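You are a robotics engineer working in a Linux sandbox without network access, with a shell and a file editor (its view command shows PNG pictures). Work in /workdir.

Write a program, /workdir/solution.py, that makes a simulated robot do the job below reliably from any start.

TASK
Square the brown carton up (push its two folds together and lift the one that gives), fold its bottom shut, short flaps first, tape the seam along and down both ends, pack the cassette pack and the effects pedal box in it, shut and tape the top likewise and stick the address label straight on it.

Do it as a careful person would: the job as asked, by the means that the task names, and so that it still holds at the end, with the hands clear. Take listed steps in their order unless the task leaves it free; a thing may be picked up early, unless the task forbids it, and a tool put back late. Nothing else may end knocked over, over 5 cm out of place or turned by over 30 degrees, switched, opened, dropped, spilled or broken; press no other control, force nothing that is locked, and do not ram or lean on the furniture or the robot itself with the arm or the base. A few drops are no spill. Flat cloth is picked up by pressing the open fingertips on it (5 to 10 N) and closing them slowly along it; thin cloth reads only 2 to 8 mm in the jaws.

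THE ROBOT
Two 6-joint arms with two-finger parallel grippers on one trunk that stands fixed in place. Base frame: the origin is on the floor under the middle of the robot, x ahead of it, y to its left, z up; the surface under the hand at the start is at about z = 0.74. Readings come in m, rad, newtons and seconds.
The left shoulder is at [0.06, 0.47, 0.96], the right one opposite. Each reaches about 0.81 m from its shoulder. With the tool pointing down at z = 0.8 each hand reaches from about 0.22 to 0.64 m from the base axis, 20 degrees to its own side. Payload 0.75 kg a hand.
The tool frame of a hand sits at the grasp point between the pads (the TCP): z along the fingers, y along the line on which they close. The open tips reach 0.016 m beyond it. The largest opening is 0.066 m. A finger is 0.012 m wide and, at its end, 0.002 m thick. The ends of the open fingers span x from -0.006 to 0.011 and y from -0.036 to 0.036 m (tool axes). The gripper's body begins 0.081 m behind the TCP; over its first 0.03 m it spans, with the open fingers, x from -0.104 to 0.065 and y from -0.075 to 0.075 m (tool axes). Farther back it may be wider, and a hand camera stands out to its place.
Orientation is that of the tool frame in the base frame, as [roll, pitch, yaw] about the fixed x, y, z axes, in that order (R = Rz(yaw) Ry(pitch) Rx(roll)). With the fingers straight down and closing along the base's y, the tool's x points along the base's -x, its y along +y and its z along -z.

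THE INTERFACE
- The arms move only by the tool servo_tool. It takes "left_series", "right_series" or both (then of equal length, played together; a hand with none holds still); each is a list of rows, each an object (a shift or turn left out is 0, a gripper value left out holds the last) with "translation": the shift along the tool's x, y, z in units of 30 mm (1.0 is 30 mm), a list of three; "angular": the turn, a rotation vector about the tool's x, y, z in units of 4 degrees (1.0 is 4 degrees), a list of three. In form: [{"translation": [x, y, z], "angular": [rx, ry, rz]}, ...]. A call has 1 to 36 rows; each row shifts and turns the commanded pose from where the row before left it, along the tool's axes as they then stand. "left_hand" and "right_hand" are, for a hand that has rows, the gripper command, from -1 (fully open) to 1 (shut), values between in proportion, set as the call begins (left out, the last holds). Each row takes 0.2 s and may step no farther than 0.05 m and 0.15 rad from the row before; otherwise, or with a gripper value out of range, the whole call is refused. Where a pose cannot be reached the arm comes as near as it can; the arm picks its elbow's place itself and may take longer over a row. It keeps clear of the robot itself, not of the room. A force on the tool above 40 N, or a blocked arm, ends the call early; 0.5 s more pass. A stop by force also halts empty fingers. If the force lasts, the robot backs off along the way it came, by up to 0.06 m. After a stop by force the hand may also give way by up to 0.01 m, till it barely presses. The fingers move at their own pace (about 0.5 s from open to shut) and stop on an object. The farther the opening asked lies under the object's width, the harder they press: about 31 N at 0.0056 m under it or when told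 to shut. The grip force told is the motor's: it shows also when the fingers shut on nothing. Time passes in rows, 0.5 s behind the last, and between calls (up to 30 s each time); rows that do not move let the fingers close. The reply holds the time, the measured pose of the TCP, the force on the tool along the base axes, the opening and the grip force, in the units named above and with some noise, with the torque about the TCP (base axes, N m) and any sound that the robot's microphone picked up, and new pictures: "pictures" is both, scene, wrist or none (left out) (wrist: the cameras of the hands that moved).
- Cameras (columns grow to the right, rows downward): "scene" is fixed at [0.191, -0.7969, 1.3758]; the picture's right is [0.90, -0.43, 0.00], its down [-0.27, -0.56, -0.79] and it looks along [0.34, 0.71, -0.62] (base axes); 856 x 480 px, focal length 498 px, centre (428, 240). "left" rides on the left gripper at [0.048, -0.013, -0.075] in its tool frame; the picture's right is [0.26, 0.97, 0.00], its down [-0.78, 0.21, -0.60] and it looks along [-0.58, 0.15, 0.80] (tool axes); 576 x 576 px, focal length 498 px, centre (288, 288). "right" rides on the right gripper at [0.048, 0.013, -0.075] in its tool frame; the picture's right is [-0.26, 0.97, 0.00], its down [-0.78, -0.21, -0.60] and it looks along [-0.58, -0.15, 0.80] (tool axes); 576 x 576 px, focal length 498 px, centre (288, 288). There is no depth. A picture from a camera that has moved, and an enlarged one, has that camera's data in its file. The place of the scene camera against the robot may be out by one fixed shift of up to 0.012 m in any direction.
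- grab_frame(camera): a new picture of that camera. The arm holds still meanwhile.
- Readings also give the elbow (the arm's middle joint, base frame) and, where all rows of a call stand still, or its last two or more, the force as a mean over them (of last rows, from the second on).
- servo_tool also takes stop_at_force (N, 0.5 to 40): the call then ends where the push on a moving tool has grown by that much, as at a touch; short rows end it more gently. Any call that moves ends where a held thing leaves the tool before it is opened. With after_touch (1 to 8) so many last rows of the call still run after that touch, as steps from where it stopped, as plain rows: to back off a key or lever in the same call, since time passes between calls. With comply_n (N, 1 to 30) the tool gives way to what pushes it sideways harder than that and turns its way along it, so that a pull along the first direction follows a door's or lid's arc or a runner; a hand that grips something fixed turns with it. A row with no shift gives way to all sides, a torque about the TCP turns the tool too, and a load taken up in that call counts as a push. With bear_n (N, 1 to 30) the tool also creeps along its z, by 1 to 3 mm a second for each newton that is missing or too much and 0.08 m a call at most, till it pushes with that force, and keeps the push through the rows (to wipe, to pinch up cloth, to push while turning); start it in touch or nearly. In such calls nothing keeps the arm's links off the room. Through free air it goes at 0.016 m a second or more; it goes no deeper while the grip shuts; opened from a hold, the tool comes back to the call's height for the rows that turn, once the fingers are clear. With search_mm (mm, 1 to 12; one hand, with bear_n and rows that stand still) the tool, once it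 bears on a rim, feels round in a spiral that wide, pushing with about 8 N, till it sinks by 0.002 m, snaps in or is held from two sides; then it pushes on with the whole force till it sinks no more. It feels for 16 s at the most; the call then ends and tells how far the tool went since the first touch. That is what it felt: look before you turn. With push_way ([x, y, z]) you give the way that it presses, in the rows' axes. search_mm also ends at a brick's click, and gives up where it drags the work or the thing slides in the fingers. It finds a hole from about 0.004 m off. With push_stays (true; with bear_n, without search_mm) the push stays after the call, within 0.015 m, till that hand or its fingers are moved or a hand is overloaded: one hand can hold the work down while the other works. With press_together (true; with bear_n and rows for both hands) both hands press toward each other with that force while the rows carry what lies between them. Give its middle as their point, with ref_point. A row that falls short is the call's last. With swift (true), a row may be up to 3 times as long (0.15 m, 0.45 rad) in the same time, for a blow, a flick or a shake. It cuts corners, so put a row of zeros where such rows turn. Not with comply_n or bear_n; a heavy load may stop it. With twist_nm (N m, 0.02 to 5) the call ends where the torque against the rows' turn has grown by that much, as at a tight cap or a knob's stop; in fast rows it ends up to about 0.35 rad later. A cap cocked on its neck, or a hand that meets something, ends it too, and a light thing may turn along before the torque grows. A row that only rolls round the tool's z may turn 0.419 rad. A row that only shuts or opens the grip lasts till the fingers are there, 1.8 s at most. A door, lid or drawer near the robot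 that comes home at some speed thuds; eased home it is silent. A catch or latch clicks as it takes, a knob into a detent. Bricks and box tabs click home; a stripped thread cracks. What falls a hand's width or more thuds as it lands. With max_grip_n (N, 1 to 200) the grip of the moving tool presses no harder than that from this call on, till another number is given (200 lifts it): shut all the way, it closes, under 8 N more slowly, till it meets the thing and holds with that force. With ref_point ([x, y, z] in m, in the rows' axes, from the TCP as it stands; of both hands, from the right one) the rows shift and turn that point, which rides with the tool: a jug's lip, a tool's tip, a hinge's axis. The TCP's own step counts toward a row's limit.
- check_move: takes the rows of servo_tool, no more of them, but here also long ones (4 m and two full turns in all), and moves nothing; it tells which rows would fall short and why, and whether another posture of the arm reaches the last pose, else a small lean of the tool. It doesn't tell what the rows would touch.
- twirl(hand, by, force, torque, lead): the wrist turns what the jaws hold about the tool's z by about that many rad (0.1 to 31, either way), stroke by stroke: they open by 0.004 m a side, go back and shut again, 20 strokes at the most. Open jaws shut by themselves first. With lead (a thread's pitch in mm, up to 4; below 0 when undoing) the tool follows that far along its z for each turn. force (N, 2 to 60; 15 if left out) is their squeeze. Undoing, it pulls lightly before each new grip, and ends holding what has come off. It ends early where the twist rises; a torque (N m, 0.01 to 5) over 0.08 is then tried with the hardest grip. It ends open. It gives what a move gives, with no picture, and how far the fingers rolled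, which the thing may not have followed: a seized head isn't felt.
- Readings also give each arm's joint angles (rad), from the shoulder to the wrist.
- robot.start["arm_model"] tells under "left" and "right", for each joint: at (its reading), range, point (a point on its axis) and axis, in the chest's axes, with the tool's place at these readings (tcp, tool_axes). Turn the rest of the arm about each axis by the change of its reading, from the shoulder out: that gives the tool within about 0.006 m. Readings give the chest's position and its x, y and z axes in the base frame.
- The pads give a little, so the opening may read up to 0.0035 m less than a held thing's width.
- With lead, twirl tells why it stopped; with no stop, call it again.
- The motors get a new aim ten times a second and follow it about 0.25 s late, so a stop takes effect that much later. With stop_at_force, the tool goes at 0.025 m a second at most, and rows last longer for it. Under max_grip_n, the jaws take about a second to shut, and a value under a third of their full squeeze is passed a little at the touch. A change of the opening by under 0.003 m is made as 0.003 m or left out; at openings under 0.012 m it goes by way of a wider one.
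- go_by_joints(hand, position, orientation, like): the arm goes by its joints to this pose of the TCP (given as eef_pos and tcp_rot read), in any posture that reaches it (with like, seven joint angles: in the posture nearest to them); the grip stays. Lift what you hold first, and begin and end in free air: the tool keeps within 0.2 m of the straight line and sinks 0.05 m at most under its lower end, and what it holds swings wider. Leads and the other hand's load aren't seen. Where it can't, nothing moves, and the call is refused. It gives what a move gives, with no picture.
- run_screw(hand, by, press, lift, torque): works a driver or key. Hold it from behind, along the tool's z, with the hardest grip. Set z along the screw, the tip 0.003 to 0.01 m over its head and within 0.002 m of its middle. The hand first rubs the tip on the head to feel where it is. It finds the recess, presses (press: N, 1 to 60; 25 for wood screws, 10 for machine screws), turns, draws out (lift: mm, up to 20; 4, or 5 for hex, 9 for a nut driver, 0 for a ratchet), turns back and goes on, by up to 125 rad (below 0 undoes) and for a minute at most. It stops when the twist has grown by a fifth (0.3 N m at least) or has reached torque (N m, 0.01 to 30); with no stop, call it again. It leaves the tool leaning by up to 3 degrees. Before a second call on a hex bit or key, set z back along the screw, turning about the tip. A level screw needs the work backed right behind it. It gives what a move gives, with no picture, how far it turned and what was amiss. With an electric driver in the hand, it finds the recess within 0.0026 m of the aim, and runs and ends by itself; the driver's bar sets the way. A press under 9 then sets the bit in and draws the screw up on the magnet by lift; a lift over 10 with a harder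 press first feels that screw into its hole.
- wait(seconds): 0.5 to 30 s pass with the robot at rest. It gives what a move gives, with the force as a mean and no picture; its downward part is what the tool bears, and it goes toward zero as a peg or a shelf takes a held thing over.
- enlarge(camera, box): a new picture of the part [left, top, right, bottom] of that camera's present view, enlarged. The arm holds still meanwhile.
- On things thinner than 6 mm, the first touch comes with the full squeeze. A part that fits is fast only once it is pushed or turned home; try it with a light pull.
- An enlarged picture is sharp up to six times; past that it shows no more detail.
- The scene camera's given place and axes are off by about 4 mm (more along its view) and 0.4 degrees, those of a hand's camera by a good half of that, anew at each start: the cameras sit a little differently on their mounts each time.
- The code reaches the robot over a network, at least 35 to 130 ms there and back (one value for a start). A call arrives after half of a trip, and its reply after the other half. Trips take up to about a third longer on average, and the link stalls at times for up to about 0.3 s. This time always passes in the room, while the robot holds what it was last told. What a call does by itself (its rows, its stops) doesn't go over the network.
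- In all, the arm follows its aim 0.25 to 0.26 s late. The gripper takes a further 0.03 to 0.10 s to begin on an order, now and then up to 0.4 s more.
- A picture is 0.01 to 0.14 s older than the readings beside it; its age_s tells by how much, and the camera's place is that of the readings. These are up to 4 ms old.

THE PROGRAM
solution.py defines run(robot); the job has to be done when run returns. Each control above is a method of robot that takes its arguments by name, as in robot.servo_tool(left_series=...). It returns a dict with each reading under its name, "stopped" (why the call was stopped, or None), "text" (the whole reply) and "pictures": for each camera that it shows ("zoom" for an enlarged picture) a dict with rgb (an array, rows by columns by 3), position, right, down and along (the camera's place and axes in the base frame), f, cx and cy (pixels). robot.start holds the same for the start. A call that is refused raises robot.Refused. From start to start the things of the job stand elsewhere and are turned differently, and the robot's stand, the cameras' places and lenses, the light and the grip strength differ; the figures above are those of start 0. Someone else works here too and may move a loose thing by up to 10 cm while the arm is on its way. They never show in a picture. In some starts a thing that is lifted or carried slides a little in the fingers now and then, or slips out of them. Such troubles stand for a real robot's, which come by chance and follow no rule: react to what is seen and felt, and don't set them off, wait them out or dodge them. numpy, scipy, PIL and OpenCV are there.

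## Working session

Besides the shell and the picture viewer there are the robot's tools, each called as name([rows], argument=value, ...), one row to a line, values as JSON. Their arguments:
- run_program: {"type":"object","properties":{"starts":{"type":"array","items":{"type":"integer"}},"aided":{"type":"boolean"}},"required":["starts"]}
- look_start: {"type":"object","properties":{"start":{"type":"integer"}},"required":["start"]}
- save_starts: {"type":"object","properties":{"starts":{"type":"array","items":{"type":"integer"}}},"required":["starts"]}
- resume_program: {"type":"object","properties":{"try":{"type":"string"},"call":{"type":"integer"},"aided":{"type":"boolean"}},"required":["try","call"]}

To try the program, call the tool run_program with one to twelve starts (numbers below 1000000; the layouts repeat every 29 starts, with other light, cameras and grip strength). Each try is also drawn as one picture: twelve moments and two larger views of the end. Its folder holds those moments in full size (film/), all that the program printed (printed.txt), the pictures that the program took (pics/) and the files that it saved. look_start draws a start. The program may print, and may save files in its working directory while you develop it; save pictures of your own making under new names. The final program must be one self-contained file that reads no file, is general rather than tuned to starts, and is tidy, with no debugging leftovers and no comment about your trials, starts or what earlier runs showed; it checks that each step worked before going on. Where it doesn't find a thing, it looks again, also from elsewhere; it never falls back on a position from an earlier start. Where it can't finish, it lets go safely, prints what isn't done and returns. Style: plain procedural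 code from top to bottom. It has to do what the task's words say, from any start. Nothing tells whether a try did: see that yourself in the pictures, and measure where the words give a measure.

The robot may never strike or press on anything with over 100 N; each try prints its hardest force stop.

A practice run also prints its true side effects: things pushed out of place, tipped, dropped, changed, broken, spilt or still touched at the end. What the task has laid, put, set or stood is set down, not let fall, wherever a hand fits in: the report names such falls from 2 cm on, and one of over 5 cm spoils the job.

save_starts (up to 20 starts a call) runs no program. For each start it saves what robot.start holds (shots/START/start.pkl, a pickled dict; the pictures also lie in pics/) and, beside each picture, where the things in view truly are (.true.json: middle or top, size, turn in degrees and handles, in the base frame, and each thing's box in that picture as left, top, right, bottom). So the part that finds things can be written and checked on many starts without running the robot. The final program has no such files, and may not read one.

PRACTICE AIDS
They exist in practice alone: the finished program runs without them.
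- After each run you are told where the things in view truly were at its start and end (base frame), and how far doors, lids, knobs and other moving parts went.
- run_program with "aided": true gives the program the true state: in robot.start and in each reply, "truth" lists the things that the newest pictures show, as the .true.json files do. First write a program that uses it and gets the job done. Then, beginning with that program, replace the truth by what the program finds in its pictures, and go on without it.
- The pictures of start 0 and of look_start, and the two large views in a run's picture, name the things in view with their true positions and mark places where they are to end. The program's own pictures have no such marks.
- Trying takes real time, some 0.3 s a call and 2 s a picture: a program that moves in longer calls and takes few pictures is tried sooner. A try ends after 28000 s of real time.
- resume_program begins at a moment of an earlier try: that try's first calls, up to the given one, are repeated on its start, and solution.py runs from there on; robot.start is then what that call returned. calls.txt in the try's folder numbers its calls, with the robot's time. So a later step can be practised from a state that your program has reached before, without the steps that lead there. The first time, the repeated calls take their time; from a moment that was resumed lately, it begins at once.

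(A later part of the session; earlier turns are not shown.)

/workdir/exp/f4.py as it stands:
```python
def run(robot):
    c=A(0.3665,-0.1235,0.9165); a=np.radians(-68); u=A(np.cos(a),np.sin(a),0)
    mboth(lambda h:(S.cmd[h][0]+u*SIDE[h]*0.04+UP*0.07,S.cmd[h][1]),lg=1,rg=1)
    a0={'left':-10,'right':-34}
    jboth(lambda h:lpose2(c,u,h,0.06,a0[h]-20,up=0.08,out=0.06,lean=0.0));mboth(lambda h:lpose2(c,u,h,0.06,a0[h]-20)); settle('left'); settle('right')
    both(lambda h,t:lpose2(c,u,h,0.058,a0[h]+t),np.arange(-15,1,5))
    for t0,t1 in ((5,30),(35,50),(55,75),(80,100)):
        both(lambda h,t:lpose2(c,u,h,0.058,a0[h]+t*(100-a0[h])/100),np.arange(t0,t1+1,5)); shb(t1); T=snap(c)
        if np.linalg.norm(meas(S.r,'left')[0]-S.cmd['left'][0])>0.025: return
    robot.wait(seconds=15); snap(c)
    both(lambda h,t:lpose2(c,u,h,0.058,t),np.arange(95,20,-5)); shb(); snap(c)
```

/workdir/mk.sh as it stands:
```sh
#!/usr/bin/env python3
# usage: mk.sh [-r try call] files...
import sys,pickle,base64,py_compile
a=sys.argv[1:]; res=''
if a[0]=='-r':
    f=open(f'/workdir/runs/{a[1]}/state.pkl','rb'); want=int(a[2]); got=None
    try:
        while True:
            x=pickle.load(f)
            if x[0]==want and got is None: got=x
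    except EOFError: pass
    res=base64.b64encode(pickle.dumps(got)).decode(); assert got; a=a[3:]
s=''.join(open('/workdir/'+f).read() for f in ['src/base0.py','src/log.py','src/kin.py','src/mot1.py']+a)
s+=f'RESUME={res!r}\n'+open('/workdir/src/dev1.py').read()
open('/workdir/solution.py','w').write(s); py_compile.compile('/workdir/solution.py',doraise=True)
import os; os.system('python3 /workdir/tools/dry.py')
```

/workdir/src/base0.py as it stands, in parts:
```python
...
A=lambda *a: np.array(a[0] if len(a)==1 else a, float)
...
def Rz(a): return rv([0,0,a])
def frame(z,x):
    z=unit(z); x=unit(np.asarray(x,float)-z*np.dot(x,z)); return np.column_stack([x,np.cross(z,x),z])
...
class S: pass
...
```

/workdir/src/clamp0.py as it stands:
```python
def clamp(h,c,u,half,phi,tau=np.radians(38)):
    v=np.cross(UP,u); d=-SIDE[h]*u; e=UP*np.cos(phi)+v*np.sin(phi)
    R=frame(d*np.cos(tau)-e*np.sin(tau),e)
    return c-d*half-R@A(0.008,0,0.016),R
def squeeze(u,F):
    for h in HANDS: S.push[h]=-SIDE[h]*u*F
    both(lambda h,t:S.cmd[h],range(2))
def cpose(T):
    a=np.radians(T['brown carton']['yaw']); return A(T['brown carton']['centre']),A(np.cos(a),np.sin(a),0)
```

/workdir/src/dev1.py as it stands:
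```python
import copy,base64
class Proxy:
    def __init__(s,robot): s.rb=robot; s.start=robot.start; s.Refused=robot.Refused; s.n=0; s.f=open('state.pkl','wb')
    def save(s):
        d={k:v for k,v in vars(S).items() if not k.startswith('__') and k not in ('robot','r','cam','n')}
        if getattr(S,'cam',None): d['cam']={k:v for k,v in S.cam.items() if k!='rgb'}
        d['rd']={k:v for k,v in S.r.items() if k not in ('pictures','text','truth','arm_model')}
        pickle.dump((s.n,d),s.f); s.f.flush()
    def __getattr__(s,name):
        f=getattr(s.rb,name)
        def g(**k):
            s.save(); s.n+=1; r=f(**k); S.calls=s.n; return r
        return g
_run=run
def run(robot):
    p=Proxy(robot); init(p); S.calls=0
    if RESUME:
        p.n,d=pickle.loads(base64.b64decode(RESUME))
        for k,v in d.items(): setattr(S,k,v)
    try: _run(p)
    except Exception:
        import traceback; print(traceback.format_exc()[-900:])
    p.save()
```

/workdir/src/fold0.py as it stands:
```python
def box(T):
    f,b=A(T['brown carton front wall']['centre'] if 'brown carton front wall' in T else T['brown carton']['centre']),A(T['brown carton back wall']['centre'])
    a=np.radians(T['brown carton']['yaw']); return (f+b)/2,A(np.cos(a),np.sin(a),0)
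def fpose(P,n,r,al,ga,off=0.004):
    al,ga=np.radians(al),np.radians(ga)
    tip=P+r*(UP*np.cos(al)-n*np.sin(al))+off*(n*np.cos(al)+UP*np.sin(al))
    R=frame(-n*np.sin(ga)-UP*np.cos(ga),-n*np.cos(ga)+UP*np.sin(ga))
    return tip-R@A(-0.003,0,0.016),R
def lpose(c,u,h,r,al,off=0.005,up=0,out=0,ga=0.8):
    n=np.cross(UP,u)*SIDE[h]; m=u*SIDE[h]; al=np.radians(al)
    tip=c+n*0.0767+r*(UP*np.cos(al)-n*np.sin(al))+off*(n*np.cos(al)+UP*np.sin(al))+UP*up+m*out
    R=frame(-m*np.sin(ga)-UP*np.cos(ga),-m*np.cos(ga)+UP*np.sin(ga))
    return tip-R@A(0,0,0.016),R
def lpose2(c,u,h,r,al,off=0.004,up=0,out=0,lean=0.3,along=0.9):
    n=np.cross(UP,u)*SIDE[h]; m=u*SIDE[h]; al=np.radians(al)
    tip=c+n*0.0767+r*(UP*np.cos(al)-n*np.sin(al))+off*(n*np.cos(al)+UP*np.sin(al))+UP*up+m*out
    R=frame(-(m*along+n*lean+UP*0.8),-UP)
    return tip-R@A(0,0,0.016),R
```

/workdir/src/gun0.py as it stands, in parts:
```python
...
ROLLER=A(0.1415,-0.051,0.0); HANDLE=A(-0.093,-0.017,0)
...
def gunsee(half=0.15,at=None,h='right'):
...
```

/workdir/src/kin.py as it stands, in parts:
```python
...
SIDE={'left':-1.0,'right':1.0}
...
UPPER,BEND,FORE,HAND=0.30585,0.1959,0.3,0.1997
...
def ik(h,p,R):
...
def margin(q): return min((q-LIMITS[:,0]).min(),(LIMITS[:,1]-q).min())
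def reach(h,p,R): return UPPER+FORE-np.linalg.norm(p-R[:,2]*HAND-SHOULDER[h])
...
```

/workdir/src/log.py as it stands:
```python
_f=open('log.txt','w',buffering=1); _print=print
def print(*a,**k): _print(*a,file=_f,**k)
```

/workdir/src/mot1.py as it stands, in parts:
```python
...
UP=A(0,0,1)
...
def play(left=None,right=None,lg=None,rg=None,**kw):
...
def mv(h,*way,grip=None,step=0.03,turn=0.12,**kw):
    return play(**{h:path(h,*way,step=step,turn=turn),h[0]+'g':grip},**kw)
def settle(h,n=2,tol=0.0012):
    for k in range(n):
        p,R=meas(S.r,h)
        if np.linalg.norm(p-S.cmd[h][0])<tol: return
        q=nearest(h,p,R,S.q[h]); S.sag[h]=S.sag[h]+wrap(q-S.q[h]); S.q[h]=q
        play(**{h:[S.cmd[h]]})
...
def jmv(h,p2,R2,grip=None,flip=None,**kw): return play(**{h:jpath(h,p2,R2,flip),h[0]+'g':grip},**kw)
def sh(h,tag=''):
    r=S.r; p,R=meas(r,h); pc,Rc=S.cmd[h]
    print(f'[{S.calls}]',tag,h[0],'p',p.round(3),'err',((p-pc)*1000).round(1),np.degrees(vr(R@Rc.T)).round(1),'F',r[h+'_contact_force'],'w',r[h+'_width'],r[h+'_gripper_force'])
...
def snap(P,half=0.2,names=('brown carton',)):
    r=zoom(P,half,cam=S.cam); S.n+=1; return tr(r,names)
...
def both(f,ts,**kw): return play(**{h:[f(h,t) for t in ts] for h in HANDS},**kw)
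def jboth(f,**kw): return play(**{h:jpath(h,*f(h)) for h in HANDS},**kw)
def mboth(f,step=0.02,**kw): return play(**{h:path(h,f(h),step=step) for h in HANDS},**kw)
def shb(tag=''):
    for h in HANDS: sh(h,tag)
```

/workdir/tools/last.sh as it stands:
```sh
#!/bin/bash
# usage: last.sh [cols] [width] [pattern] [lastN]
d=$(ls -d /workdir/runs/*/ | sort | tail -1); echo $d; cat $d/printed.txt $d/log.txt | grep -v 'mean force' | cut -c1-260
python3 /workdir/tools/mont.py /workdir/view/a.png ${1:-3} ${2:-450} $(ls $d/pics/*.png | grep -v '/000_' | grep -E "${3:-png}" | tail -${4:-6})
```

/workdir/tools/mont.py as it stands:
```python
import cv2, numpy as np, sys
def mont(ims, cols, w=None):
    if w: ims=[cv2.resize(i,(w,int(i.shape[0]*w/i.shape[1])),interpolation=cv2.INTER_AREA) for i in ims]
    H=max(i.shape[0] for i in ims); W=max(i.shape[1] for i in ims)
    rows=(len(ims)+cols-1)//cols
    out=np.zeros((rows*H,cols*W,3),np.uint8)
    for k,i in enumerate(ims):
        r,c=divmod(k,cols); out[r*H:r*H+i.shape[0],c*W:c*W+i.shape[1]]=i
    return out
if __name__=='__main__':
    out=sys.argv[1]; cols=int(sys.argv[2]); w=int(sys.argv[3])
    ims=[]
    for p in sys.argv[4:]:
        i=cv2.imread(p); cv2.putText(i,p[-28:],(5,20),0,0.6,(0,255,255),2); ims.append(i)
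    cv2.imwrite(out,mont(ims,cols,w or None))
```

```bash
cd /workdir; python3 - <<'E'
s=open('src/fold0.py').read()
i=s.index('def lpose2'); s=s[:i]+s[i:].replace("n=np.cross(UP,u)*SIDE[h]","n=-np.cross(UP,u)*SIDE[h]")
open('src/fold0.py','w').write(s)
E
sed -i "s/a0={'left':-10,'right':-34}/a0={'right':-10,'left':-34}/" exp/f4.py
./mk.sh -r 037_start9 156 src/clamp0.py src/fold0.py exp/f4.py
```

```text
dry ok
```

resume_program(try="037_start9", call=156, aided=true)

```text
start 9: the program ran to its end; ended at 437 s after 20 calls; force stops 0; side effects: none; picture: runs/039_start9/film.png
truly, at the start (base frame, m): brown carton middle [0.49, -0.055, 0.742], turned -90.0 degrees; cassette pack middle [0.548, 0.108, 0.775], turned 164.0 degrees; brown carton inside top [0.445, -0.055, 0.818], turned -90.0 degrees; effects pedal box middle [0.387, 0.18, 0.764], turned -94.0 degrees; address label middle [0.62, 0.24, 0.815], turned -90.0 degrees; brown carton back bottom flap middle [0.401, -0.205, 0.751], turned to 0.0 degrees (shut 90.0, open 0.0); brown carton front bottom flap middle [0.401, -0.055, 0.742], turned to 0.0 degrees (shut 90.0, open 0.0); brown carton back wall middle [0.49, -0.205, 0.751], turned to 178.0 degrees (shut 90.0, open 0.0); brown carton left bottom flap middle [0.405, -0.025, 0.748], turned to 0.0 degrees (shut 90.0, open 0.0); brown carton left wall middle [0.49, -0.025, 0.748], turned to 2.0 degrees (shut 90.0, open 0.0); brown carton back top flap middle [0.579, -0.205, 0.751], turned to 0.0 degrees (shut 90.0, open 0.0); brown carton front top flap middle [0.579, -0.055, 0.742], turned to 0.0 degrees (shut 90.0, open 0.0); brown carton left top flap middle [0.575, -0.025, 0.748], turned to 0.0 degrees (shut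 90.0, open 0.0); label feeder middle [0.646, 0.24, 0.777], turned -90.0 degrees; red tape gun middle [0.529, -0.486, 0.769], turned 10.0 degrees
truly, at the end (base frame, m): brown carton middle [0.304, -0.142, 0.866], turned -68.0 degrees; cassette pack middle [0.551, 0.159, 0.775], turned 172.0 degrees; brown carton inside top [0.376, -0.114, 0.911], turned -68.0 degrees; effects pedal box middle [0.387, 0.18, 0.764], turned -94.0 degrees; address label middle [0.62, 0.24, 0.815], turned -90.0 degrees; brown carton back bottom flap middle [0.419, -0.097, 0.94], turned to 53.1 degrees (shut 90.0, open 0.0); brown carton front bottom flap middle [0.333, -0.131, 0.94], turned to 53.2 degrees (shut 90.0, open 0.0); brown carton left bottom flap middle [0.351, -0.05, 0.915], turned to 87.3 degrees (shut 90.0, open 0.0); brown carton right bottom flap middle [0.401, -0.178, 0.915], turned to 87.3 degrees (shut 90.0, open 0.0); brown carton back wall middle [0.447, -0.086, 0.866], turned to 90.2 degrees (shut 90.0, open 0.0); brown carton left wall middle [0.337, -0.015, 0.866], turned to 89.8 degrees (shut 90.0, open 0.0); brown carton right wall middle [0.415, -0.213, 0.866], turned to 89.8 degrees (shut 90.0, open 0.0); brown carton back top flap middle [0.447, -0.086, 0.778], turned to 0.8 degrees (shut 90.0, open 0.0); brown carton front top flap middle [0.305, -0.142, 0.778], turned to 0.1 degrees (shut 90.0, open 0.0); brown carton left top flap middle [0.337, -0.015, 0.782], turned to 0.7 degrees (shut 90.0, open 0.0); brown carton right top flap middle [0.415, -0.213, 0.782], turned to -0.0 degrees (shut 90.0, open 0.0)
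truly, parts that move: brown carton back bottom flap turns from 90 (shut) to 0 (open) degrees: 0 at the start, -35 to 90.3 on the way, 53.1 at the end; brown carton front bottom flap turns from 90 (shut) to 0 (open) degrees: 0 at the start, -10.2 to 90.3 on the way, 53.2 at the end; brown carton back wall turns from 90 (shut) to 0 (open) degrees: 178 at the start, 90.2 to 178 on the way, 90.2 at the end; brown carton left bottom flap turns from 90 (shut) to 0 (open) degrees: 0 at the start, 0 to 90.1 on the way, 87.3 at the end; brown carton left wall turns from 90 (shut) to 0 (open) degrees: 2 at the start, 2 to 89.8 on the way, 89.8 at the end; brown carton back top flap turns from 90 (shut) to 0 (open) degrees: 0 at the start, -0.5 to 0.8 on the way, 0.8 at the end; brown carton front top flap turns from 90 (shut) to 0 (open) degrees: 0 at the start, 0 to 1.1 on the way, 0.1 at the end; brown carton left top flap turns from 90 (shut) to 0 (open) degrees: 0 at the start, 0 to 0.8 on the way, 0.7 at the end
```

```bash
cd /workdir; tools/last.sh 3 450 png 6
```

```text
/workdir/runs/039_start9/
[165] 30 l p [ 0.441 -0.08   0.98 ] err [ 6.6  3.9 -5.2] [ 0.4 -0.3  0.2] F [11.9, -6.6, -0.8] w 0.0 25.8
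[165] 30 r p [ 0.311 -0.158  0.982] err [-2.5 -0.7  0.5] [-0.5  0.2  0.4] F [-6.1, -2.9, 0.1] w 0.0 25.1
   T[166]: brown carton [0.304, -0.142, 0.867] yaw -68.0 tilt 90 | bb=16 bt=1 bw=91 fb=11 ft=0 lb=87 lt=1 lw=89 rb=83 rt=-0 rw=89 
[167] 50 l p [ 0.432 -0.082  0.979] err [21.  11.4  1.5] [-0.2 -0.9  1.7] F [14.4, -3.7, 1.1] w 0.0 26.0
[167] 50 r p [ 0.328 -0.149  0.976] err [-4.   1.   5.1] [0.2 0.2 0.3] F [-8.7, -6.3, 5.9] w 0.0 25.9
   T[168]: brown carton [0.303, -0.142, 0.866] yaw -68.0 tilt 90 | bb=32 bt=0 bw=90 fb=33 ft=0 lb=87 lt=1 lw=90 rb=85 rt=-0 rw=90 
[169] 75 l p [ 0.392 -0.102  0.966] err [ 3.4 -0.2 12.2] [-1.2 -1.   0.2] F [4.5, -1.9, 5.0] w 0.0 25.9
[169] 75 r p [ 0.345 -0.142  0.955] err [-1.1  2.2  6.7] [ 0.5 -0.1 -0.1] F [-6.0, -3.3, 5.2] w 0.0 25.7
   T[170]: brown carton [0.305, -0.142, 0.866] yaw -68.0 tilt 90 | bb=69 bt=1 bw=90 fb=64 ft=-0 lb=88 lt=1 lw=90 rb=88 rt=-0 rw=90 
[171] 100 l p [ 0.384 -0.108  0.94 ] err [ 0.5 -3.6 19.8] [-2.  -0.9  0. ] F [-0.8, 0.7, 11.8] w 0.0 25.9
[171] 100 r p [ 0.352 -0.139  0.932] err [ 2.5  4.  11.8] [ 1.3 -0.4 -0.6] F [1.0, 0.9, 11.1] w 0.0 25.8
   T[172]: brown carton [0.305, -0.142, 0.866] yaw -68.0 tilt 90 | bb=90 bt=1 bw=90 fb=90 ft=-0 lb=90 lt=1 lw=90 rb=90 rt=-0 rw=90 
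   T[174]: brown carton [0.305, -0.142, 0.866] yaw -68.0 tilt 90 | bb=90 bt=1 bw=90 fb=90 ft=-0 lb=90 lt=1 lw=90 rb=90 rt=-0 rw=90 
[175]  l p [ 0.415 -0.091  0.98 ] err [-2.7 -0.9 -1.3] [ 0.1  0.1 -0.4] F [-7.6, 7.9, -2.1] w 0.0 25.5
[175]  r p [ 0.315 -0.158  0.985] err [-0.3 -1.3  4.1] [ 0.1 -0.6 -0.1] F [5.2, 3.2, -0.5] w 0.0 25.6
   T[176]: brown carton [0.304, -0.142, 0.866] yaw -68.0 tilt 90 | bb=53 bt=1 bw=90 fb=53 ft=0 lb=87 lt=1 lw=90 rb=87 rt=-0 rw=90 
```

View /workdir/view/a.png

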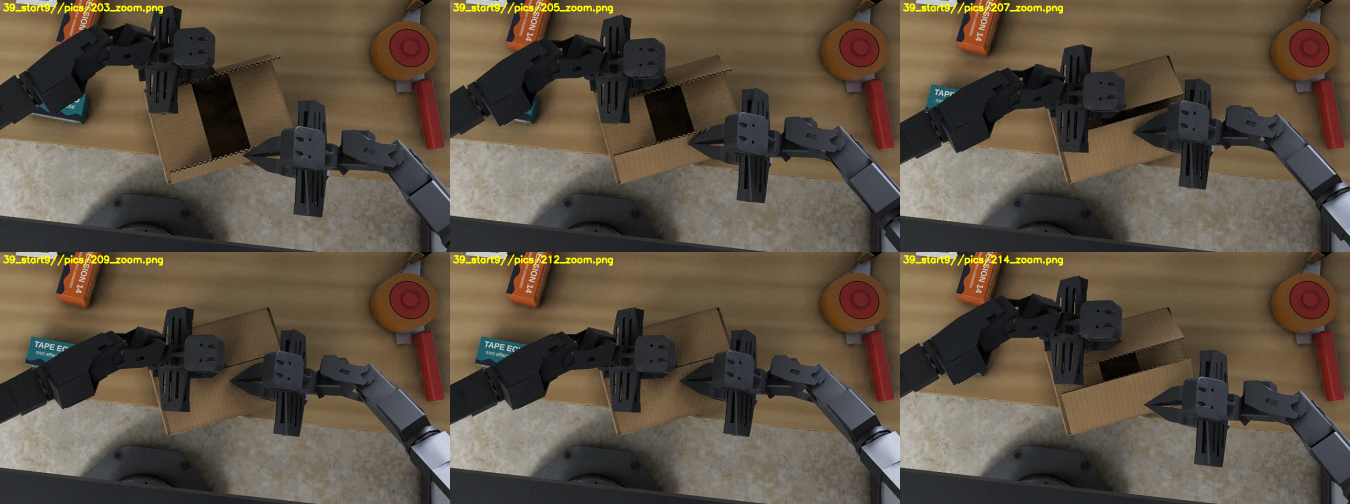

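```bash
cd /workdir; cat exp/g1.py; echo; cat exp/e4.py | head -40; grep -h "roller" runs/01[2-5]*/printed.txt runs/01[2-5]*/log.txt 2>/dev/null| head -20
```

```text
G=('red tape gun',)
def gunrel():
    r=zoom(meas(S.r,'right')[0]-meas(S.r,'right')[1][:,0]*0.07,0.17,cam=S.cam); S.n+=1
    T=truth(r); g=T.get('red tape gun'); p,R=meas(S.r,'right')
    if g: print('   gun',g['centre'],g['yaw'],g['tilt'],'rel c',(R.T@(A(g['centre'])-p)*1000).round(1),'h',(R.T@(A(g['handles'][0])-p)*1000).round(1))
    print('   names',[n for n in T if 'carton' not in n])
def run(robot):
    init(robot); S.cam=robot.start['pictures']['scene']
    T=truth(robot.start); g=T['red tape gun']; c=A(g['centre']); a=np.radians(g['yaw']); u=A(np.cos(a),np.sin(a),0); v=A(-u[1],u[0],0)
    mv('left',A(0.3,0.4,1.05))
    R=frame(-UP,-u); p=c-u*0.055-v*0.017; p[2]=0.764
    mv('right',(p+UP*0.12,R),grip=-1); settle('right'); mv('right',p+UP*0.04,step=0.015); settle('right'); pic('right')
    mv('right',p,step=0.01); settle('right'); sh('right'); mv('right',p,p,p,grip=1); sh('right'); gunrel(); pic('right')
    mv('right',p+UP*0.1,step=0.01); sh('right'); gunrel(); pic('right')
    robot.wait(seconds=3); gunrel()
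    P=A(0.4,-0.3,0.98)
    mv('right',(P,DOWN),step=0.02); sh('right'); gunrel()
    Ru=frame([0,1,0],[-1,0,0])
    mv('right',(P,Ru),turn=0.08); sh('right'); gunrel(); pic('right')
    mv('right',(P,Ru@Rz(0.7)),turn=0.08); sh('right'); gunrel(); pic('right')

def run(robot):
    init(robot); S.cam=robot.start['pictures']['scene']
    c=A(0.49,-0.055,0.745); a=np.radians(-90); u=A(np.cos(a),np.sin(a),0); v=A(-u[1],u[0],0)
    mv('left',A(0.3,0.4,1.05))
    for look,off in ((c+u*0.255-v*0.09,u*0.07-v*0.15+UP*0.08),(c+u*0.08-v*0.125,-v*0.15+UP*0.07+u*0.05),(c-u*0.105-v*0.09,-u*0.0-v*0.17+UP*0.08)):
        w=lookpose('right',look+off,look,0.76); print(w)
        if w is None: continue
        jmv('right',w[0]+UP*0.1,w[1]); mv('right',w); settle('right'); sh('right')
        r=pic('right'); robot.enlarge(camera='right',box=[150,150,426,426]); mv('right',w[0]+UP*0.1)
```

```bash
cd /workdir; cat > tools/tplan.py <<'E'
exec(open('/workdir/tools/dev.py').read())
UP=A(0,0,1)
def gin(psi,ug=-0.055):
    u=A(-np.cos(psi),0,np.sin(psi)); v=A(0,1,0); Rg=np.column_stack([u,v,np.cross(u,v)])
    return Rg@A(0.1415-ug,-0.034,0.005),Rg
def gpose(g,ro,d,el):
    el=np.radians(el); u=-(d*np.cos(el)+UP*np.sin(el)); w=np.cross(-d,UP); Rg=np.column_stack([u,np.cross(w,u),w])
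    R=Rg@g[1].T; return A(ro)-R@g[0],R
def beam(P):
    return np.hypot(max(0,P[0]-0.135),max(0,P[2]-0.845))-0.06
def score(g,c,d,br):
    worst=1;why=''
    for H in (0.918,0.843):
        for s,z,el in ((-0.135,-0.06,97),(-0.12,0.02,97),(0,0.012,70),(0.12,0.012,38),(0.12,-0.055,35),(0.13,-0.055,60)):
            p,R=gpose(g,A(c[0],c[1],H+z)+d*s,d,el); q=ik('right',p,R)
            m={'reach':reach('right',p,R)}
            if q: q=q[br]; m.update(lim=margin(q)/5,sing=(abs(q[4])-0.15)/5,beam=beam(p-R[:,2]*HAND))
            k=min(m,key=m.get)
            if m[k]<worst: worst=m[k]; why=k[0]
    return worst,why
if __name__=='__main__':
  for psi in (0,31):
    g=gin(np.radians(psi)); print('psi',psi)
    for yaw in (90,105,120,135,150,165,180):
        d=A(np.cos(np.radians(yaw)),np.sin(np.radians(yaw)),0)
        print(yaw,' | '.join(' '.join('%3d%s'%((lambda s:(s[0]*1000,s[1]))(max(score(g,(x,y),d,b) for b in (0,1)))) for y in (-0.05,-0.1,-0.15,-0.2)) for x in (0.38,0.42,0.46)))
E
python3 tools/tplan.py
```

```text
psi 0
90 -89r -41r  -5l  37b | -97r -50r -33l  37l | -108r -61r -14r  25l
105 -23r  19l  17l   5l | -29r  13l   3l  15l | -37r   2l  -7l  20l
120  -9l  18l  23b  23b |  -1l  23b  23b  23b |  15l  27b  27b  27b
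135  23b  23b  23b  23b |  23b  23b  23b  13l |  23b  23b  23b  23b
150  13l  23b  23b  23b |  23b  23b  21l  12l |  23b   9l   9l  23b
165  16l  23b  23b  23b |  23b  23b  23b   4l |  26b  21l  20l  26b
180  23b  23b  23b  19l |  -1r  15r  26b  26b | -36r -21r  -8r   0r
psi 31
90 -185r -138r -90r -44r | -194r -147r -100r -54r | -204r -158r -112r -67r
105 -121r -73r -25r  13s | -126r -78r -31r  14s | -133r -86r -39r   6r
120 -46r   1r  38s  66s | -48r   0r  41s  66s | -52r  -5r  41r  66s
135  35r  64s  52s  34s |  36r  50s  34s  15s |  35r  38s  20s   2s
150  17s   2s  -8s  -1s |   8s  -4s  -5s  11s |   7s   0s   6s  24s
165  11s  24s  42s  37s |  -1r  14r  12s   0s | -34r -19r -14s -17s
180 -25r -18s   2s  18r | -57r -40r -26r -16r | -91r -74r -61r -51r
```

```bash
cd /workdir; cat >> src/fold0.py <<'E'
def hold(c,d,s,z,w=0.0,ga=0.8):
    R=frame(-d*np.sin(ga)-UP*np.cos(ga),-UP)
    return c+d*s+np.cross(-d,UP)*-w+UP*z-R@A(0.008,0,0.016),R
def dirn(a): return A(np.cos(np.radians(a)),np.sin(np.radians(a)),0)
E
cat > exp/t1.py <<'E'
def run(robot):
    c=A(0.376,-0.114,0.918); d=dirn(112)
    mboth(lambda h:(S.cmd[h][0]-d*SIDE[h]*0.1+UP*0.06,S.cmd[h][1]),lg=-1,rg=-1)
    g=dict(centre=[0.529,-0.486,0.769],yaw=10); u=dirn(10); v=np.cross(UP,u)
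    R=frame(-UP,-u); p=A(g['centre'])-u*0.055-v*0.017; p[2]=0.764
    jmv('right',p+UP*0.15,R)
    mv('left',hold(c,d,0,0.07)); settle('left'); mv('left',hold(c,d,0,-0.012),step=0.008); sh('left'); snap(c)
    c2=A(0.41,-0.125,0.918); d2=dirn(132)
    play(left=[hold(c+(c2-c)*t,dirn(112+20*t),0,-0.012) for t in np.linspace(0,1,12)]); sh('left'); snap(c)
    mv('right',p+UP*0.04,step=0.015); settle('right'); mv('right',p,step=0.01); settle('right'); mv('right',p,p,p,grip=1); sh('right')
    Rg=np.column_stack([u,v,UP]); S.g=(R.T@(A(g['centre'])+Rg@ROLLER-p),R.T@Rg)
    mv('right',p+UP*0.1,p+UP*0.2+A(-0.03,0.03,0),step=0.01); sh('right'); gunsee(0.2)
E
./mk.sh -r 039_start9 176 src/clamp0.py src/fold0.py src/gun0.py exp/t1.py
```

```text
dry ok
```

resume_program(try="039_start9", call=176, aided=true)

```text
start 9: the program ran to its end; ended at 464 s after 16 calls; force stops 0; side effects: post carton back bottom is still touched; post carton front bottom is still touched; post gun is still touched; picture: runs/040_start9/film.png
truly, at the start (base frame, m): brown carton middle [0.49, -0.055, 0.742], turned -90.0 degrees; cassette pack middle [0.548, 0.108, 0.775], turned 164.0 degrees; brown carton inside top [0.445, -0.055, 0.818], turned -90.0 degrees; effects pedal box middle [0.387, 0.18, 0.764], turned -94.0 degrees; address label middle [0.62, 0.24, 0.815], turned -90.0 degrees; brown carton back bottom flap middle [0.401, -0.205, 0.751], turned to 0.0 degrees (shut 90.0, open 0.0); brown carton front bottom flap middle [0.401, -0.055, 0.742], turned to 0.0 degrees (shut 90.0, open 0.0); brown carton back wall middle [0.49, -0.205, 0.751], turned to 178.0 degrees (shut 90.0, open 0.0); brown carton left bottom flap middle [0.405, -0.025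, 0.748], turned to 0.0 degrees (shut 90.0, open 0.0); brown carton left wall middle [0.49, -0.025, 0.748], turned to 2.0 degrees (shut 90.0, open 0.0); brown carton back top flap middle [0.579, -0.205, 0.751], turned to 0.0 degrees (shut 90.0, open 0.0); brown carton front top flap middle [0.579, -0.055, 0.742], turned to 0.0 degrees (shut 90.0, open 0.0); brown carton left top flap middle [0.575, -0.025, 0.748], turned to 0.0 degrees (shut 90.0, open 0.0); label feeder middle [0.646, 0.24, 0.777], turned -90.0 degrees; red tape gun middle [0.529, -0.486, 0.769], turned 10.0 degrees
truly, at the end (base frame, m): brown carton middle [0.306, -0.143, 0.866], turned -67.0 degrees; cassette pack middle [0.551, 0.159, 0.775], turned 172.0 degrees; brown carton inside top [0.376, -0.113, 0.911], turned -67.0 degrees; effects pedal box middle [0.387, 0.18, 0.764], turned -94.0 degrees; address label middle [0.62, 0.24, 0.815], turned -90.0 degrees; brown carton back bottom flap middle [0.413, -0.098, 0.925], turned to 77.5 degrees (shut 90.0, open 0.0); brown carton right bottom flap middle [0.403, -0.177, 0.914], turned to 89.5 degrees (shut 90.0, open 0.0); brown carton front bottom flap middle [0.341, -0.128, 0.919], turned to 87.3 degrees (shut 90.0, open 0.0); red tape gun middle [0.494, -0.462, 0.925], turned 7.0 degrees; brown carton back wall middle [0.447, -0.084, 0.866], turned to 90.1 degrees (shut 90.0, open 0.0); brown carton left bottom flap middle [0.35, -0.05, 0.914], turned to 89.5 degrees (shut 90.0, open 0.0); brown carton right wall middle [0.418, -0.212, 0.866], turned to 89.9 degrees (shut 90.0, open 0.0); brown carton left wall middle [0.335, -0.015, 0.866], turned to 89.9 degrees (shut 90.0, open 0.0); brown carton back top flap middle [0.447, -0.084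, 0.778], turned to 0.6 degrees (shut 90.0, open 0.0); brown carton right top flap middle [0.417, -0.212, 0.782], turned to -0.0 degrees (shut 90.0, open 0.0); brown carton front top flap middle [0.306, -0.143, 0.778], turned to 1.1 degrees (shut 90.0, open 0.0)
truly, parts that move: brown carton back bottom flap turns from 90 (shut) to 0 (open) degrees: 0 at the start, -35 to 90.3 on the way, 77.5 at the end; brown carton front bottom flap turns from 90 (shut) to 0 (open) degrees: 0 at the start, -10.2 to 90.3 on the way, 87.3 at the end; brown carton back wall turns from 90 (shut) to 0 (open) degrees: 178 at the start, 90 to 178 on the way, 90.1 at the end; brown carton left bottom flap turns from 90 (shut) to 0 (open) degrees: 0 at the start, 0 to 90.1 on the way, 89.5 at the end; brown carton left wall turns from 90 (shut) to 0 (open) degrees: 2 at the start, 2 to 90 on the way, 89.9 at the end; brown carton back top flap turns from 90 (shut) to 0 (open) degrees: 0 at the start, -0.5 to 0.9 on the way, 0.6 at the end; brown carton front top flap turns from 90 (shut) to 0 (open) degrees: 0 at the start, 0 to 1.1 on the way, 1.1 at the end; brown carton left top flap turns from 90 (shut) to 0 (open) degrees: 0 at the start, 0 to 0.8 on the way, 0.8 at the end
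```

```bash
cd /workdir; tools/last.sh 3 450 png 3
```

```text
/workdir/runs/040_start9/
[182]  l p [ 0.378 -0.112  0.944] err [ 4.  -3.8 21.1] [-2.3 -1.1  0.3] F [1.2, -3.1, 9.6] w 0.066 0.3
   T[183]: brown carton [0.306, -0.143, 0.866] yaw -67.0 tilt 90 | bb=82 bt=1 bw=90 fb=83 ft=1 lb=89 lw=90 rb=89 rt=-0 rw=90 
[184]  l p [ 0.41  -0.123  0.94 ] err [ 4.  -2.7 17.1] [-1.7 -1.2 -0.3] F [-3.3, 8.5, 5.6] w 0.066 1.1
   T[185]: brown carton [0.306, -0.143, 0.866] yaw -67.0 tilt 90 | bb=79 bt=1 bw=90 fb=88 ft=1 lb=90 lw=90 rb=90 rt=-0 rw=90 
[190]  r p [ 0.478 -0.512  0.764] err [ 0.3  0.4 -0.5] [-0.1 -0.  -0.4] F [0.8, -1.3, 6.0] w 0.0223 33.1
[191]  r p [ 0.444 -0.487  0.959] err [-3.3 -4.4 -5.4] [-0.3  0.8 -0.8] F [0.7, -0.2, -7.1] w 0.0218 33.1
   roller [ 0.623 -0.495  0.856] u [ 0.82  0.11 -0.56] w [0.51 0.32 0.8 ] in tool [-177.  -36.  101.] rot [13.1 33.5 -2.7]
```

View /workdir/view/a.png

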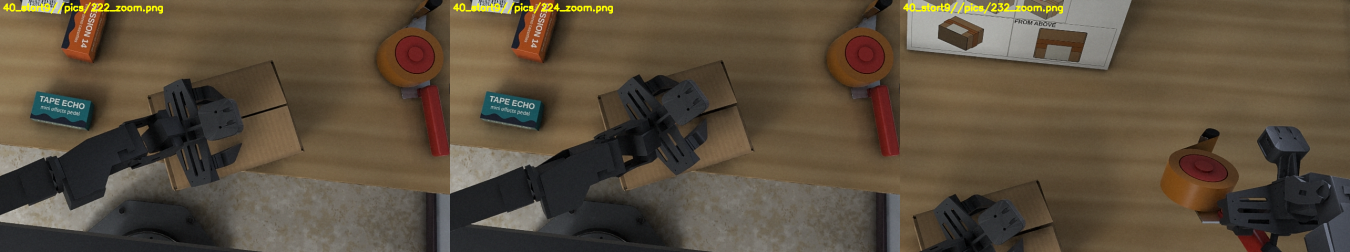

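```bash
cd /workdir; cat >> src/fold0.py <<'E'
def strad(c,m,n,s,a,z,rho,ga=50):
    # inner tip: s inside of long flap n, a inside of the short hinge at end m, z over the hinge
    ga,rho=np.radians(ga),np.radians(rho); zt=-m*np.sin(ga)-UP*np.cos(ga); k=UP*np.sin(ga)-m*np.cos(ga)
    e=n*np.cos(rho)+k*np.sin(rho); up=k*np.cos(rho)-n*np.sin(rho)
    R=frame(zt,-up); tip=c+m*(0.1067-a)+n*(0.0767-s)+UP*z
    return tip+e*0.033-zt*0.016,R
def keys(K,n):
    K=A(K); return [K[i]+(K[i+1]-K[i])*t for i in range(len(K)-1) for t in np.arange(1,n+1)/n]
E
cat > exp/f5.py <<'E'
def run(robot):
    c=A(0.41,-0.125,0.913); d=dirn(132); n=dirn(42)
    R=S.cmd['right'][1]; R2=Rz(np.radians(-138))@R; p=c-n*0.0767+d*0.016
    mv('left',S.cmd['left'][0]+A(0,0.1,0.08))
    mv('right',(A(0.42,-0.2,0.98),Rz(-1.2)@R),(p+UP*0.05,R2),turn=0.08); mv('right',p+UP*0.004,step=0.008); sh('right')
    mv('right',S.cmd['right'][0],grip=-0.3); mv('right',p+UP*0.11,p+UP*0.13+A(0,-0.12,0),grip=-0.3); T=snap(c)
    c,u=box(T); c[2]=0.913; d=u*np.sign(u@d); n=np.cross(d,UP)
    f=lambda h,k:strad(c,-SIDE[h]*d,n,*k)
    jboth(lambda h:f(h,(0.045,-0.05,0.1,0)),lg=-1,rg=-1); mboth(lambda h:f(h,(0.045,-0.03,0.055,0))); settle('left'); settle('right'); snap(c)
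    both(f,keys([(0.045,-0.03,0.055,0),(0.045,0,0.055,0),(0.045,0.025,0.042,0),(0.045,0.042,0.02,0),(0.045,0.043,-0.008,0)],4)); shb(); snap(c)
    both(f,keys([(0.045,0.043,-0.008,0),(0.045,0.043,-0.008,60)],12)); shb(); snap(c)
    both(f,keys([(0.045,0.043,-0.008,60),(0.085,0.043,-0.008,50)],8)); shb(); snap(c)
    both(f,keys([(0.085,0.043,-0.008,50),(0.105,0.043,-0.004,30),(0.115,0.043,0,0)],6)); shb(); snap(c)
E
./mk.sh -r 033_start9 103 src/clamp0.py src/fold0.py exp/f5.py
```

```text
DRY FAIL []
  File "<string>", line 284, in run
  File "<string>", line 257, in run
KeyError: 'brown carton'
```

resume_program(try="033_start9", call=103, aided=true)

```text
start 9: the program ran to its end; ended at 290 s after 6 calls; force stops 0; side effects: none; picture: runs/041_start9/film.png
truly, at the start (base frame, m): brown carton middle [0.49, -0.055, 0.742], turned -90.0 degrees; cassette pack middle [0.548, 0.108, 0.775], turned 164.0 degrees; brown carton inside top [0.445, -0.055, 0.818], turned -90.0 degrees; effects pedal box middle [0.387, 0.18, 0.764], turned -94.0 degrees; address label middle [0.62, 0.24, 0.815], turned -90.0 degrees; brown carton back bottom flap middle [0.401, -0.205, 0.751], turned to 0.0 degrees (shut 90.0, open 0.0); brown carton front bottom flap middle [0.401, -0.055, 0.742], turned to 0.0 degrees (shut 90.0, open 0.0); brown carton back wall middle [0.49, -0.205, 0.751], turned to 178.0 degrees (shut 90.0, open 0.0); brown carton left bottom flap middle [0.405, -0.025, 0.748], turned to 0.0 degrees (shut 90.0, open 0.0); brown carton left wall middle [0.49, -0.025, 0.748], turned to 2.0 degrees (shut 90.0, open 0.0); brown carton back top flap middle [0.579, -0.205, 0.751], turned to 0.0 degrees (shut 90.0, open 0.0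); brown carton front top flap middle [0.579, -0.055, 0.742], turned to 0.0 degrees (shut 90.0, open 0.0); brown carton left top flap middle [0.575, -0.025, 0.748], turned to 0.0 degrees (shut 90.0, open 0.0); label feeder middle [0.646, 0.24, 0.777], turned -90.0 degrees; red tape gun middle [0.529, -0.486, 0.769], turned 10.0 degrees
truly, at the end (base frame, m): brown carton middle [0.475, -0.077, 0.866], turned 131.0 degrees; cassette pack middle [0.551, 0.159, 0.775], turned 172.0 degrees; brown carton inside top [0.416, -0.127, 0.911], turned 131.0 degrees; effects pedal box middle [0.387, 0.18, 0.764], turned -94.0 degrees; address label middle [0.62, 0.24, 0.815], turned -90.0 degrees; brown carton back bottom flap middle [0.349, -0.164, 0.955], turned to 1.2 degrees (shut 90.0, open 0.0); brown carton left bottom flap middle [0.481, -0.202, 0.951], turned to 0.3 degrees (shut 90.0, open 0.0); brown carton back wall middle [0.349, -0.165, 0.866], turned to 95.9 degrees (shut 90.0, open 0.0); brown carton right bottom flap middle [0.342, -0.04, 0.951], turned to -0.0 degrees (shut 90.0, open 0.0); brown carton left wall middle [0.481, -0.202, 0.866], turned to 84.1 degrees (shut 90.0, open 0.0); brown carton front bottom flap middle [0.475, -0.077, 0.955], turned to 0.0 degrees (shut 90.0, open 0.0); brown carton back top flap middle [0.348, -0.165, 0.778], turned to -0.6 degrees (shut 90.0, open 0.0); brown carton right wall middle [0.342, -0.04, 0.866], turned to 84.1 degrees (shut 90.0, open 0.0); brown carton left top flap middle [0.481, -0.201, 0.782], turned to 1.4 degrees (shut 90.0, open 0.0); brown carton right top flap middle [0.342, -0.04, 0.782], turned to -0.0 degrees (shut 90.0, open 0.0); brown carton front top flap middle [0.474, -0.077, 0.778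], turned to 1.4 degrees (shut 90.0, open 0.0)
truly, parts that move: brown carton back bottom flap turns from 90 (shut) to 0 (open) degrees: 0 at the start, 0 to 1.3 on the way, 1.2 at the end; brown carton front bottom flap turns from 90 (shut) to 0 (open) degrees: 0 at the start, 0 to 0 on the way, 0 at the end; brown carton back wall turns from 90 (shut) to 0 (open) degrees: 178 at the start, 95.9 to 178 on the way, 95.9 at the end; brown carton left bottom flap turns from 90 (shut) to 0 (open) degrees: 0 at the start, 0 to 0.3 on the way, 0.3 at the end; brown carton left wall turns from 90 (shut) to 0 (open) degrees: 2 at the start, 2 to 84.1 on the way, 84.1 at the end; brown carton back top flap turns from 90 (shut) to 0 (open) degrees: 0 at the start, -1.2 to 0 on the way, -0.6 at the end; brown carton front top flap turns from 90 (shut) to 0 (open) degrees: 0 at the start, 0 to 1.4 on the way, 1.4 at the end; brown carton left top flap turns from 90 (shut) to 0 (open) degrees: 0 at the start, 0 to 1.4 on the way, 1.4 at the end
```

```bash
cd /workdir; tools/last.sh 3 450 png 6
```

```text
/workdir/runs/041_start9/
[106]  r p [ 0.34  -0.159  0.923] err [-2.5  5.6  6.1] [ 1.6 -0.6  0.3] F [0.7, 1.8, 11.8] w 0.0026 32.8
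   T[109]: brown carton [0.475, -0.077, 0.866] yaw 131.0 tilt 90 | bb=1 bt=-1 bw=96 fb=0 ft=1 lb=0 lt=1 lw=84 rb=-0 rt=-0 rw=84 
Traceback (most recent call last):
  File "solution.py", line 284, in run
    try: _run(p)
         ~~~~^^^
  File "solution.py", line 259, in run
    jboth(lambda h:f(h,(0.045,-0.05,0.1,0)),lg=-1,rg=-1); mboth(lambda h:f(h,(0.045,-0.03,0.055,0))); settle('left'); settle('right'); snap(c)
    ~~~~~^^^^^^^^^^^^^^^^^^^^^^^^^^^^^^^^^^^^^^^^^^^^^^^
  File "solution.py", line 208, in jboth
    def jboth(f,**kw): return play(**{h:jpath(h,*f(h)) for h in HANDS},**kw)
                                        ~~~~~^^^^^^^^^
  File "solution.py", line 156, in jpath
    q2=min(s,key=lambda s:np.abs(s-q).sum()) if flip is None else ik(h,A(p2),R2)[flip]
       ~~~^^^^^^^^^^^^^^^^^^^^^^^^^^^^^^^^^^
ValueError: min() iterable argument is empty
```

View /workdir/view/a.png

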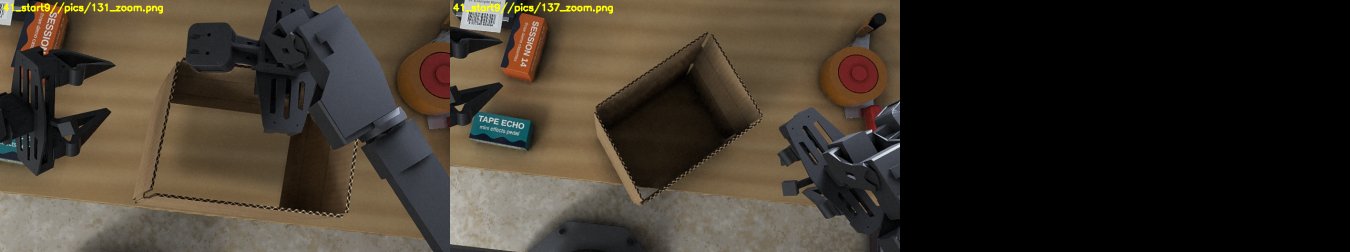

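```bash
cd /workdir; cat > exp/f5.py <<'E'
def run(robot):
    c=A(0.412,-0.121,0.913); d=dirn(131); n=-dirn(41)
    f=lambda h,k:strad(c,-SIDE[h]*d,n,*k)
    jboth(lambda h:f(h,(0.045,-0.055,0.1,0)),lg=-1,rg=-1); mboth(lambda h:f(h,(0.045,-0.035,0.055,0))); settle('left'); settle('right'); snap(c)
    both(f,keys([(0.045,-0.03,0.055,0),(0.045,0,0.055,0),(0.045,0.025,0.042,0),(0.045,0.042,0.02,0),(0.045,0.043,-0.008,0)],4)); shb(); snap(c)
    both(f,keys([(0.045,0.043,-0.008,0),(0.045,0.043,-0.008,60)],12)); shb(); snap(c)
    both(f,keys([(0.045,0.043,-0.008,60),(0.085,0.043,-0.008,50)],8)); shb(); snap(c)
    both(f,keys([(0.085,0.043,-0.008,50),(0.105,0.043,-0.004,30),(0.115,0.043,0,0)],6)); shb(); snap(c)
E
./mk.sh -r 041_start9 109 src/clamp0.py src/fold0.py exp/f5.py
```

```text
dry ok
```

resume_program(try="041_start9", call=109, aided=true)

```text
start 9: the program ran to its end; ended at 312 s after 14 calls; force stops 0; side effects: none; picture: runs/042_start9/film.png
truly, at the start (base frame, m): brown carton middle [0.49, -0.055, 0.742], turned -90.0 degrees; cassette pack middle [0.548, 0.108, 0.775], turned 164.0 degrees; brown carton inside top [0.445, -0.055, 0.818], turned -90.0 degrees; effects pedal box middle [0.387, 0.18, 0.764], turned -94.0 degrees; address label middle [0.62, 0.24, 0.815], turned -90.0 degrees; brown carton back bottom flap middle [0.401, -0.205, 0.751], turned to 0.0 degrees (shut 90.0, open 0.0); brown carton front bottom flap middle [0.401, -0.055, 0.742], turned to 0.0 degrees (shut 90.0, open 0.0); brown carton back wall middle [0.49, -0.205, 0.751], turned to 178.0 degrees (shut 90.0, open 0.0); brown carton left bottom flap middle [0.405, -0.025, 0.748], turned to 0.0 degrees (shut 90.0, open 0.0);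 brown carton left wall middle [0.49, -0.025, 0.748], turned to 2.0 degrees (shut 90.0, open 0.0); brown carton back top flap middle [0.579, -0.205, 0.751], turned to 0.0 degrees (shut 90.0, open 0.0); brown carton front top flap middle [0.579, -0.055, 0.742], turned to 0.0 degrees (shut 90.0, open 0.0); brown carton left top flap middle [0.575, -0.025, 0.748], turned to 0.0 degrees (shut 90.0, open 0.0); label feeder middle [0.646, 0.24, 0.777], turned -90.0 degrees; red tape gun middle [0.529, -0.486, 0.769], turned 10.0 degrees
truly, at the end (base frame, m): brown carton middle [0.507, 0.012, 0.867], turned -168.0 degrees; cassette pack middle [0.551, 0.159, 0.775], turned 172.0 degrees; brown carton inside top [0.523, -0.063, 0.911], turned -168.0 degrees; effects pedal box middle [0.387, 0.18, 0.764], turned -94.0 degrees; address label middle [0.62, 0.24, 0.815], turned -90.0 degrees; brown carton back bottom flap middle [0.487, -0.14, 0.955], turned to 0.9 degrees (shut 90.0, open 0.0); brown carton right bottom flap middle [0.393, -0.087, 0.951], turned to 1.3 degrees (shut 90.0, open 0.0); brown carton right wall middle [0.393, -0.087, 0.867], turned to 69.8 degrees (shut 90.0, open 0.0); brown carton back wall middle [0.487, -0.141, 0.867], turned to 110.2 degrees (shut 90.0, open 0.0); brown carton right top flap middle [0.393, -0.086, 0.782], turned to -0.0 degrees (shut 90.0, open 0.0); brown carton back top flap middle [0.487, -0.141, 0.778], turned to -0.8 degrees (shut 90.0, open 0.0); brown carton front bottom flap middle [0.507, 0.013, 0.955], turned to -1.3 degrees (shut 90.0, open 0.0); brown carton left bottom flap middle [0.601, -0.042, 0.951], turned to 0.0 degrees (shut 90.0, open 0.0); brown carton left wall middle [0.601, -0.042, 0.866], turned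 to 69.8 degrees (shut 90.0, open 0.0); brown carton left top flap middle [0.602, -0.042, 0.782], turned to -0.7 degrees (shut 90.0, open 0.0); red tape gun middle [0.529, -0.486, 0.769], turned 10.0 degrees
truly, parts that move: brown carton back bottom flap turns from 90 (shut) to 0 (open) degrees: 0 at the start, -5.3 to 1.3 on the way, 0.9 at the end; brown carton front bottom flap turns from 90 (shut) to 0 (open) degrees: 0 at the start, -1.6 to 0 on the way, -1.3 at the end; brown carton back wall turns from 90 (shut) to 0 (open) degrees: 178 at the start, 95.9 to 178 on the way, 110.2 at the end; brown carton left bottom flap turns from 90 (shut) to 0 (open) degrees: 0 at the start, 0 to 4.1 on the way, 0 at the end; brown carton left wall turns from 90 (shut) to 0 (open) degrees: 2 at the start, 2 to 84.1 on the way, 69.8 at the end; brown carton back top flap turns from 90 (shut) to 0 (open) degrees: 0 at the start, -2.6 to 0 on the way, -0.8 at the end; brown carton front top flap turns from 90 (shut) to 0 (open) degrees: 0 at the start, 0 to 2.1 on the way, 1.2 at the end; brown carton left top flap turns from 90 (shut) to 0 (open) degrees: 0 at the start, -0.8 to 1.4 on the way, -0.7 at the end
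```

```bash
cd /workdir; tools/last.sh 3 450 png 6
```

```text
/workdir/runs/042_start9/
   T[115]: brown carton [0.475, -0.077, 0.866] yaw 131.0 tilt 90 | bb=1 bt=-1 bw=96 fb=0 ft=1 lb=0 lt=1 lw=84 rb=-0 rt=-0 rw=84 
[116]  l p [ 0.312 -0.108  0.922] err [-1.2 -1.9  6.6] [-0.3 -0.3 -0.3] F [-2.2, -0.2, 6.0] w 0.0658 0.0
[116]  r p [ 0.418 -0.218  0.936] err [ 5.5  3.1 20.9] [ 3.1 -3.1  0.2] F [3.1, -3.5, 16.6] w 0.0653 0.2
   T[117]: brown carton [0.458, -0.094, 0.866] yaw -179.0 tilt 90 | bb=-5 bt=-3 bw=142 fb=-2 ft=2 lb=4 lt=0 lw=38 rb=2 rt=-0 rw=38 
[118]  l p [ 0.337 -0.108  0.932] err [-1.   0.7 -5.3] [ 0.6  0.2 -0.2] F [-0.9, 0.8, -3.1] w 0.066 0.1
[118]  r p [ 0.413 -0.196  0.939] err [-0.4 -0.1  1.8] [ 0.3 -0.5  0.1] F [-4.2, -1.3, 1.6] w 0.0656 0.1
   T[119]: brown carton [0.435, -0.01, 0.859] yaw -145.0 tilt 71 | bb=1 bt=-1 bw=120 fb=-1 ft=1 lb=0 lt=-1 lw=60 rb=1 rt=-0 rw=60 
[120]  l p [ 0.363 -0.086  0.932] err [-0.1 -1.3 -2.6] [ 0.1  0.3 -0.1] F [2.4, -7.8, -1.7] w 0.066 0.1
[120]  r p [ 0.441 -0.174  0.937] err [-0.7  0.9  2.2] [ 0.1 -0.4 -0. ] F [-6.9, -2.8, -0.3] w 0.0656 0.0
   T[121]: brown carton [0.486, 0.005, 0.866] yaw -167.0 tilt 90 | bb=1 bt=-1 bw=111 fb=-1 ft=1 lb=0 lt=-1 lw=69 rb=1 rt=-0 rw=69 
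[122]  l p [ 0.366 -0.062  0.922] err [-0.5 -1.8 -1.3] [ 0.2  0.  -0. ] F [3.3, -7.5, -1.7] w 0.066 0.1
[122]  r p [ 0.467 -0.175  0.925] err [0.8 0.  1.3] [-0.3 -0.3 -0.2] F [-8.3, -3.0, -0.6] w 0.0656 0.1
   T[123]: brown carton [0.507, 0.012, 0.866] yaw -168.0 tilt 90 | bb=1 bt=-1 bw=110 fb=-1 ft=1 lb=0 lt=-1 lw=70 rb=1 rt=-0 rw=70 
```

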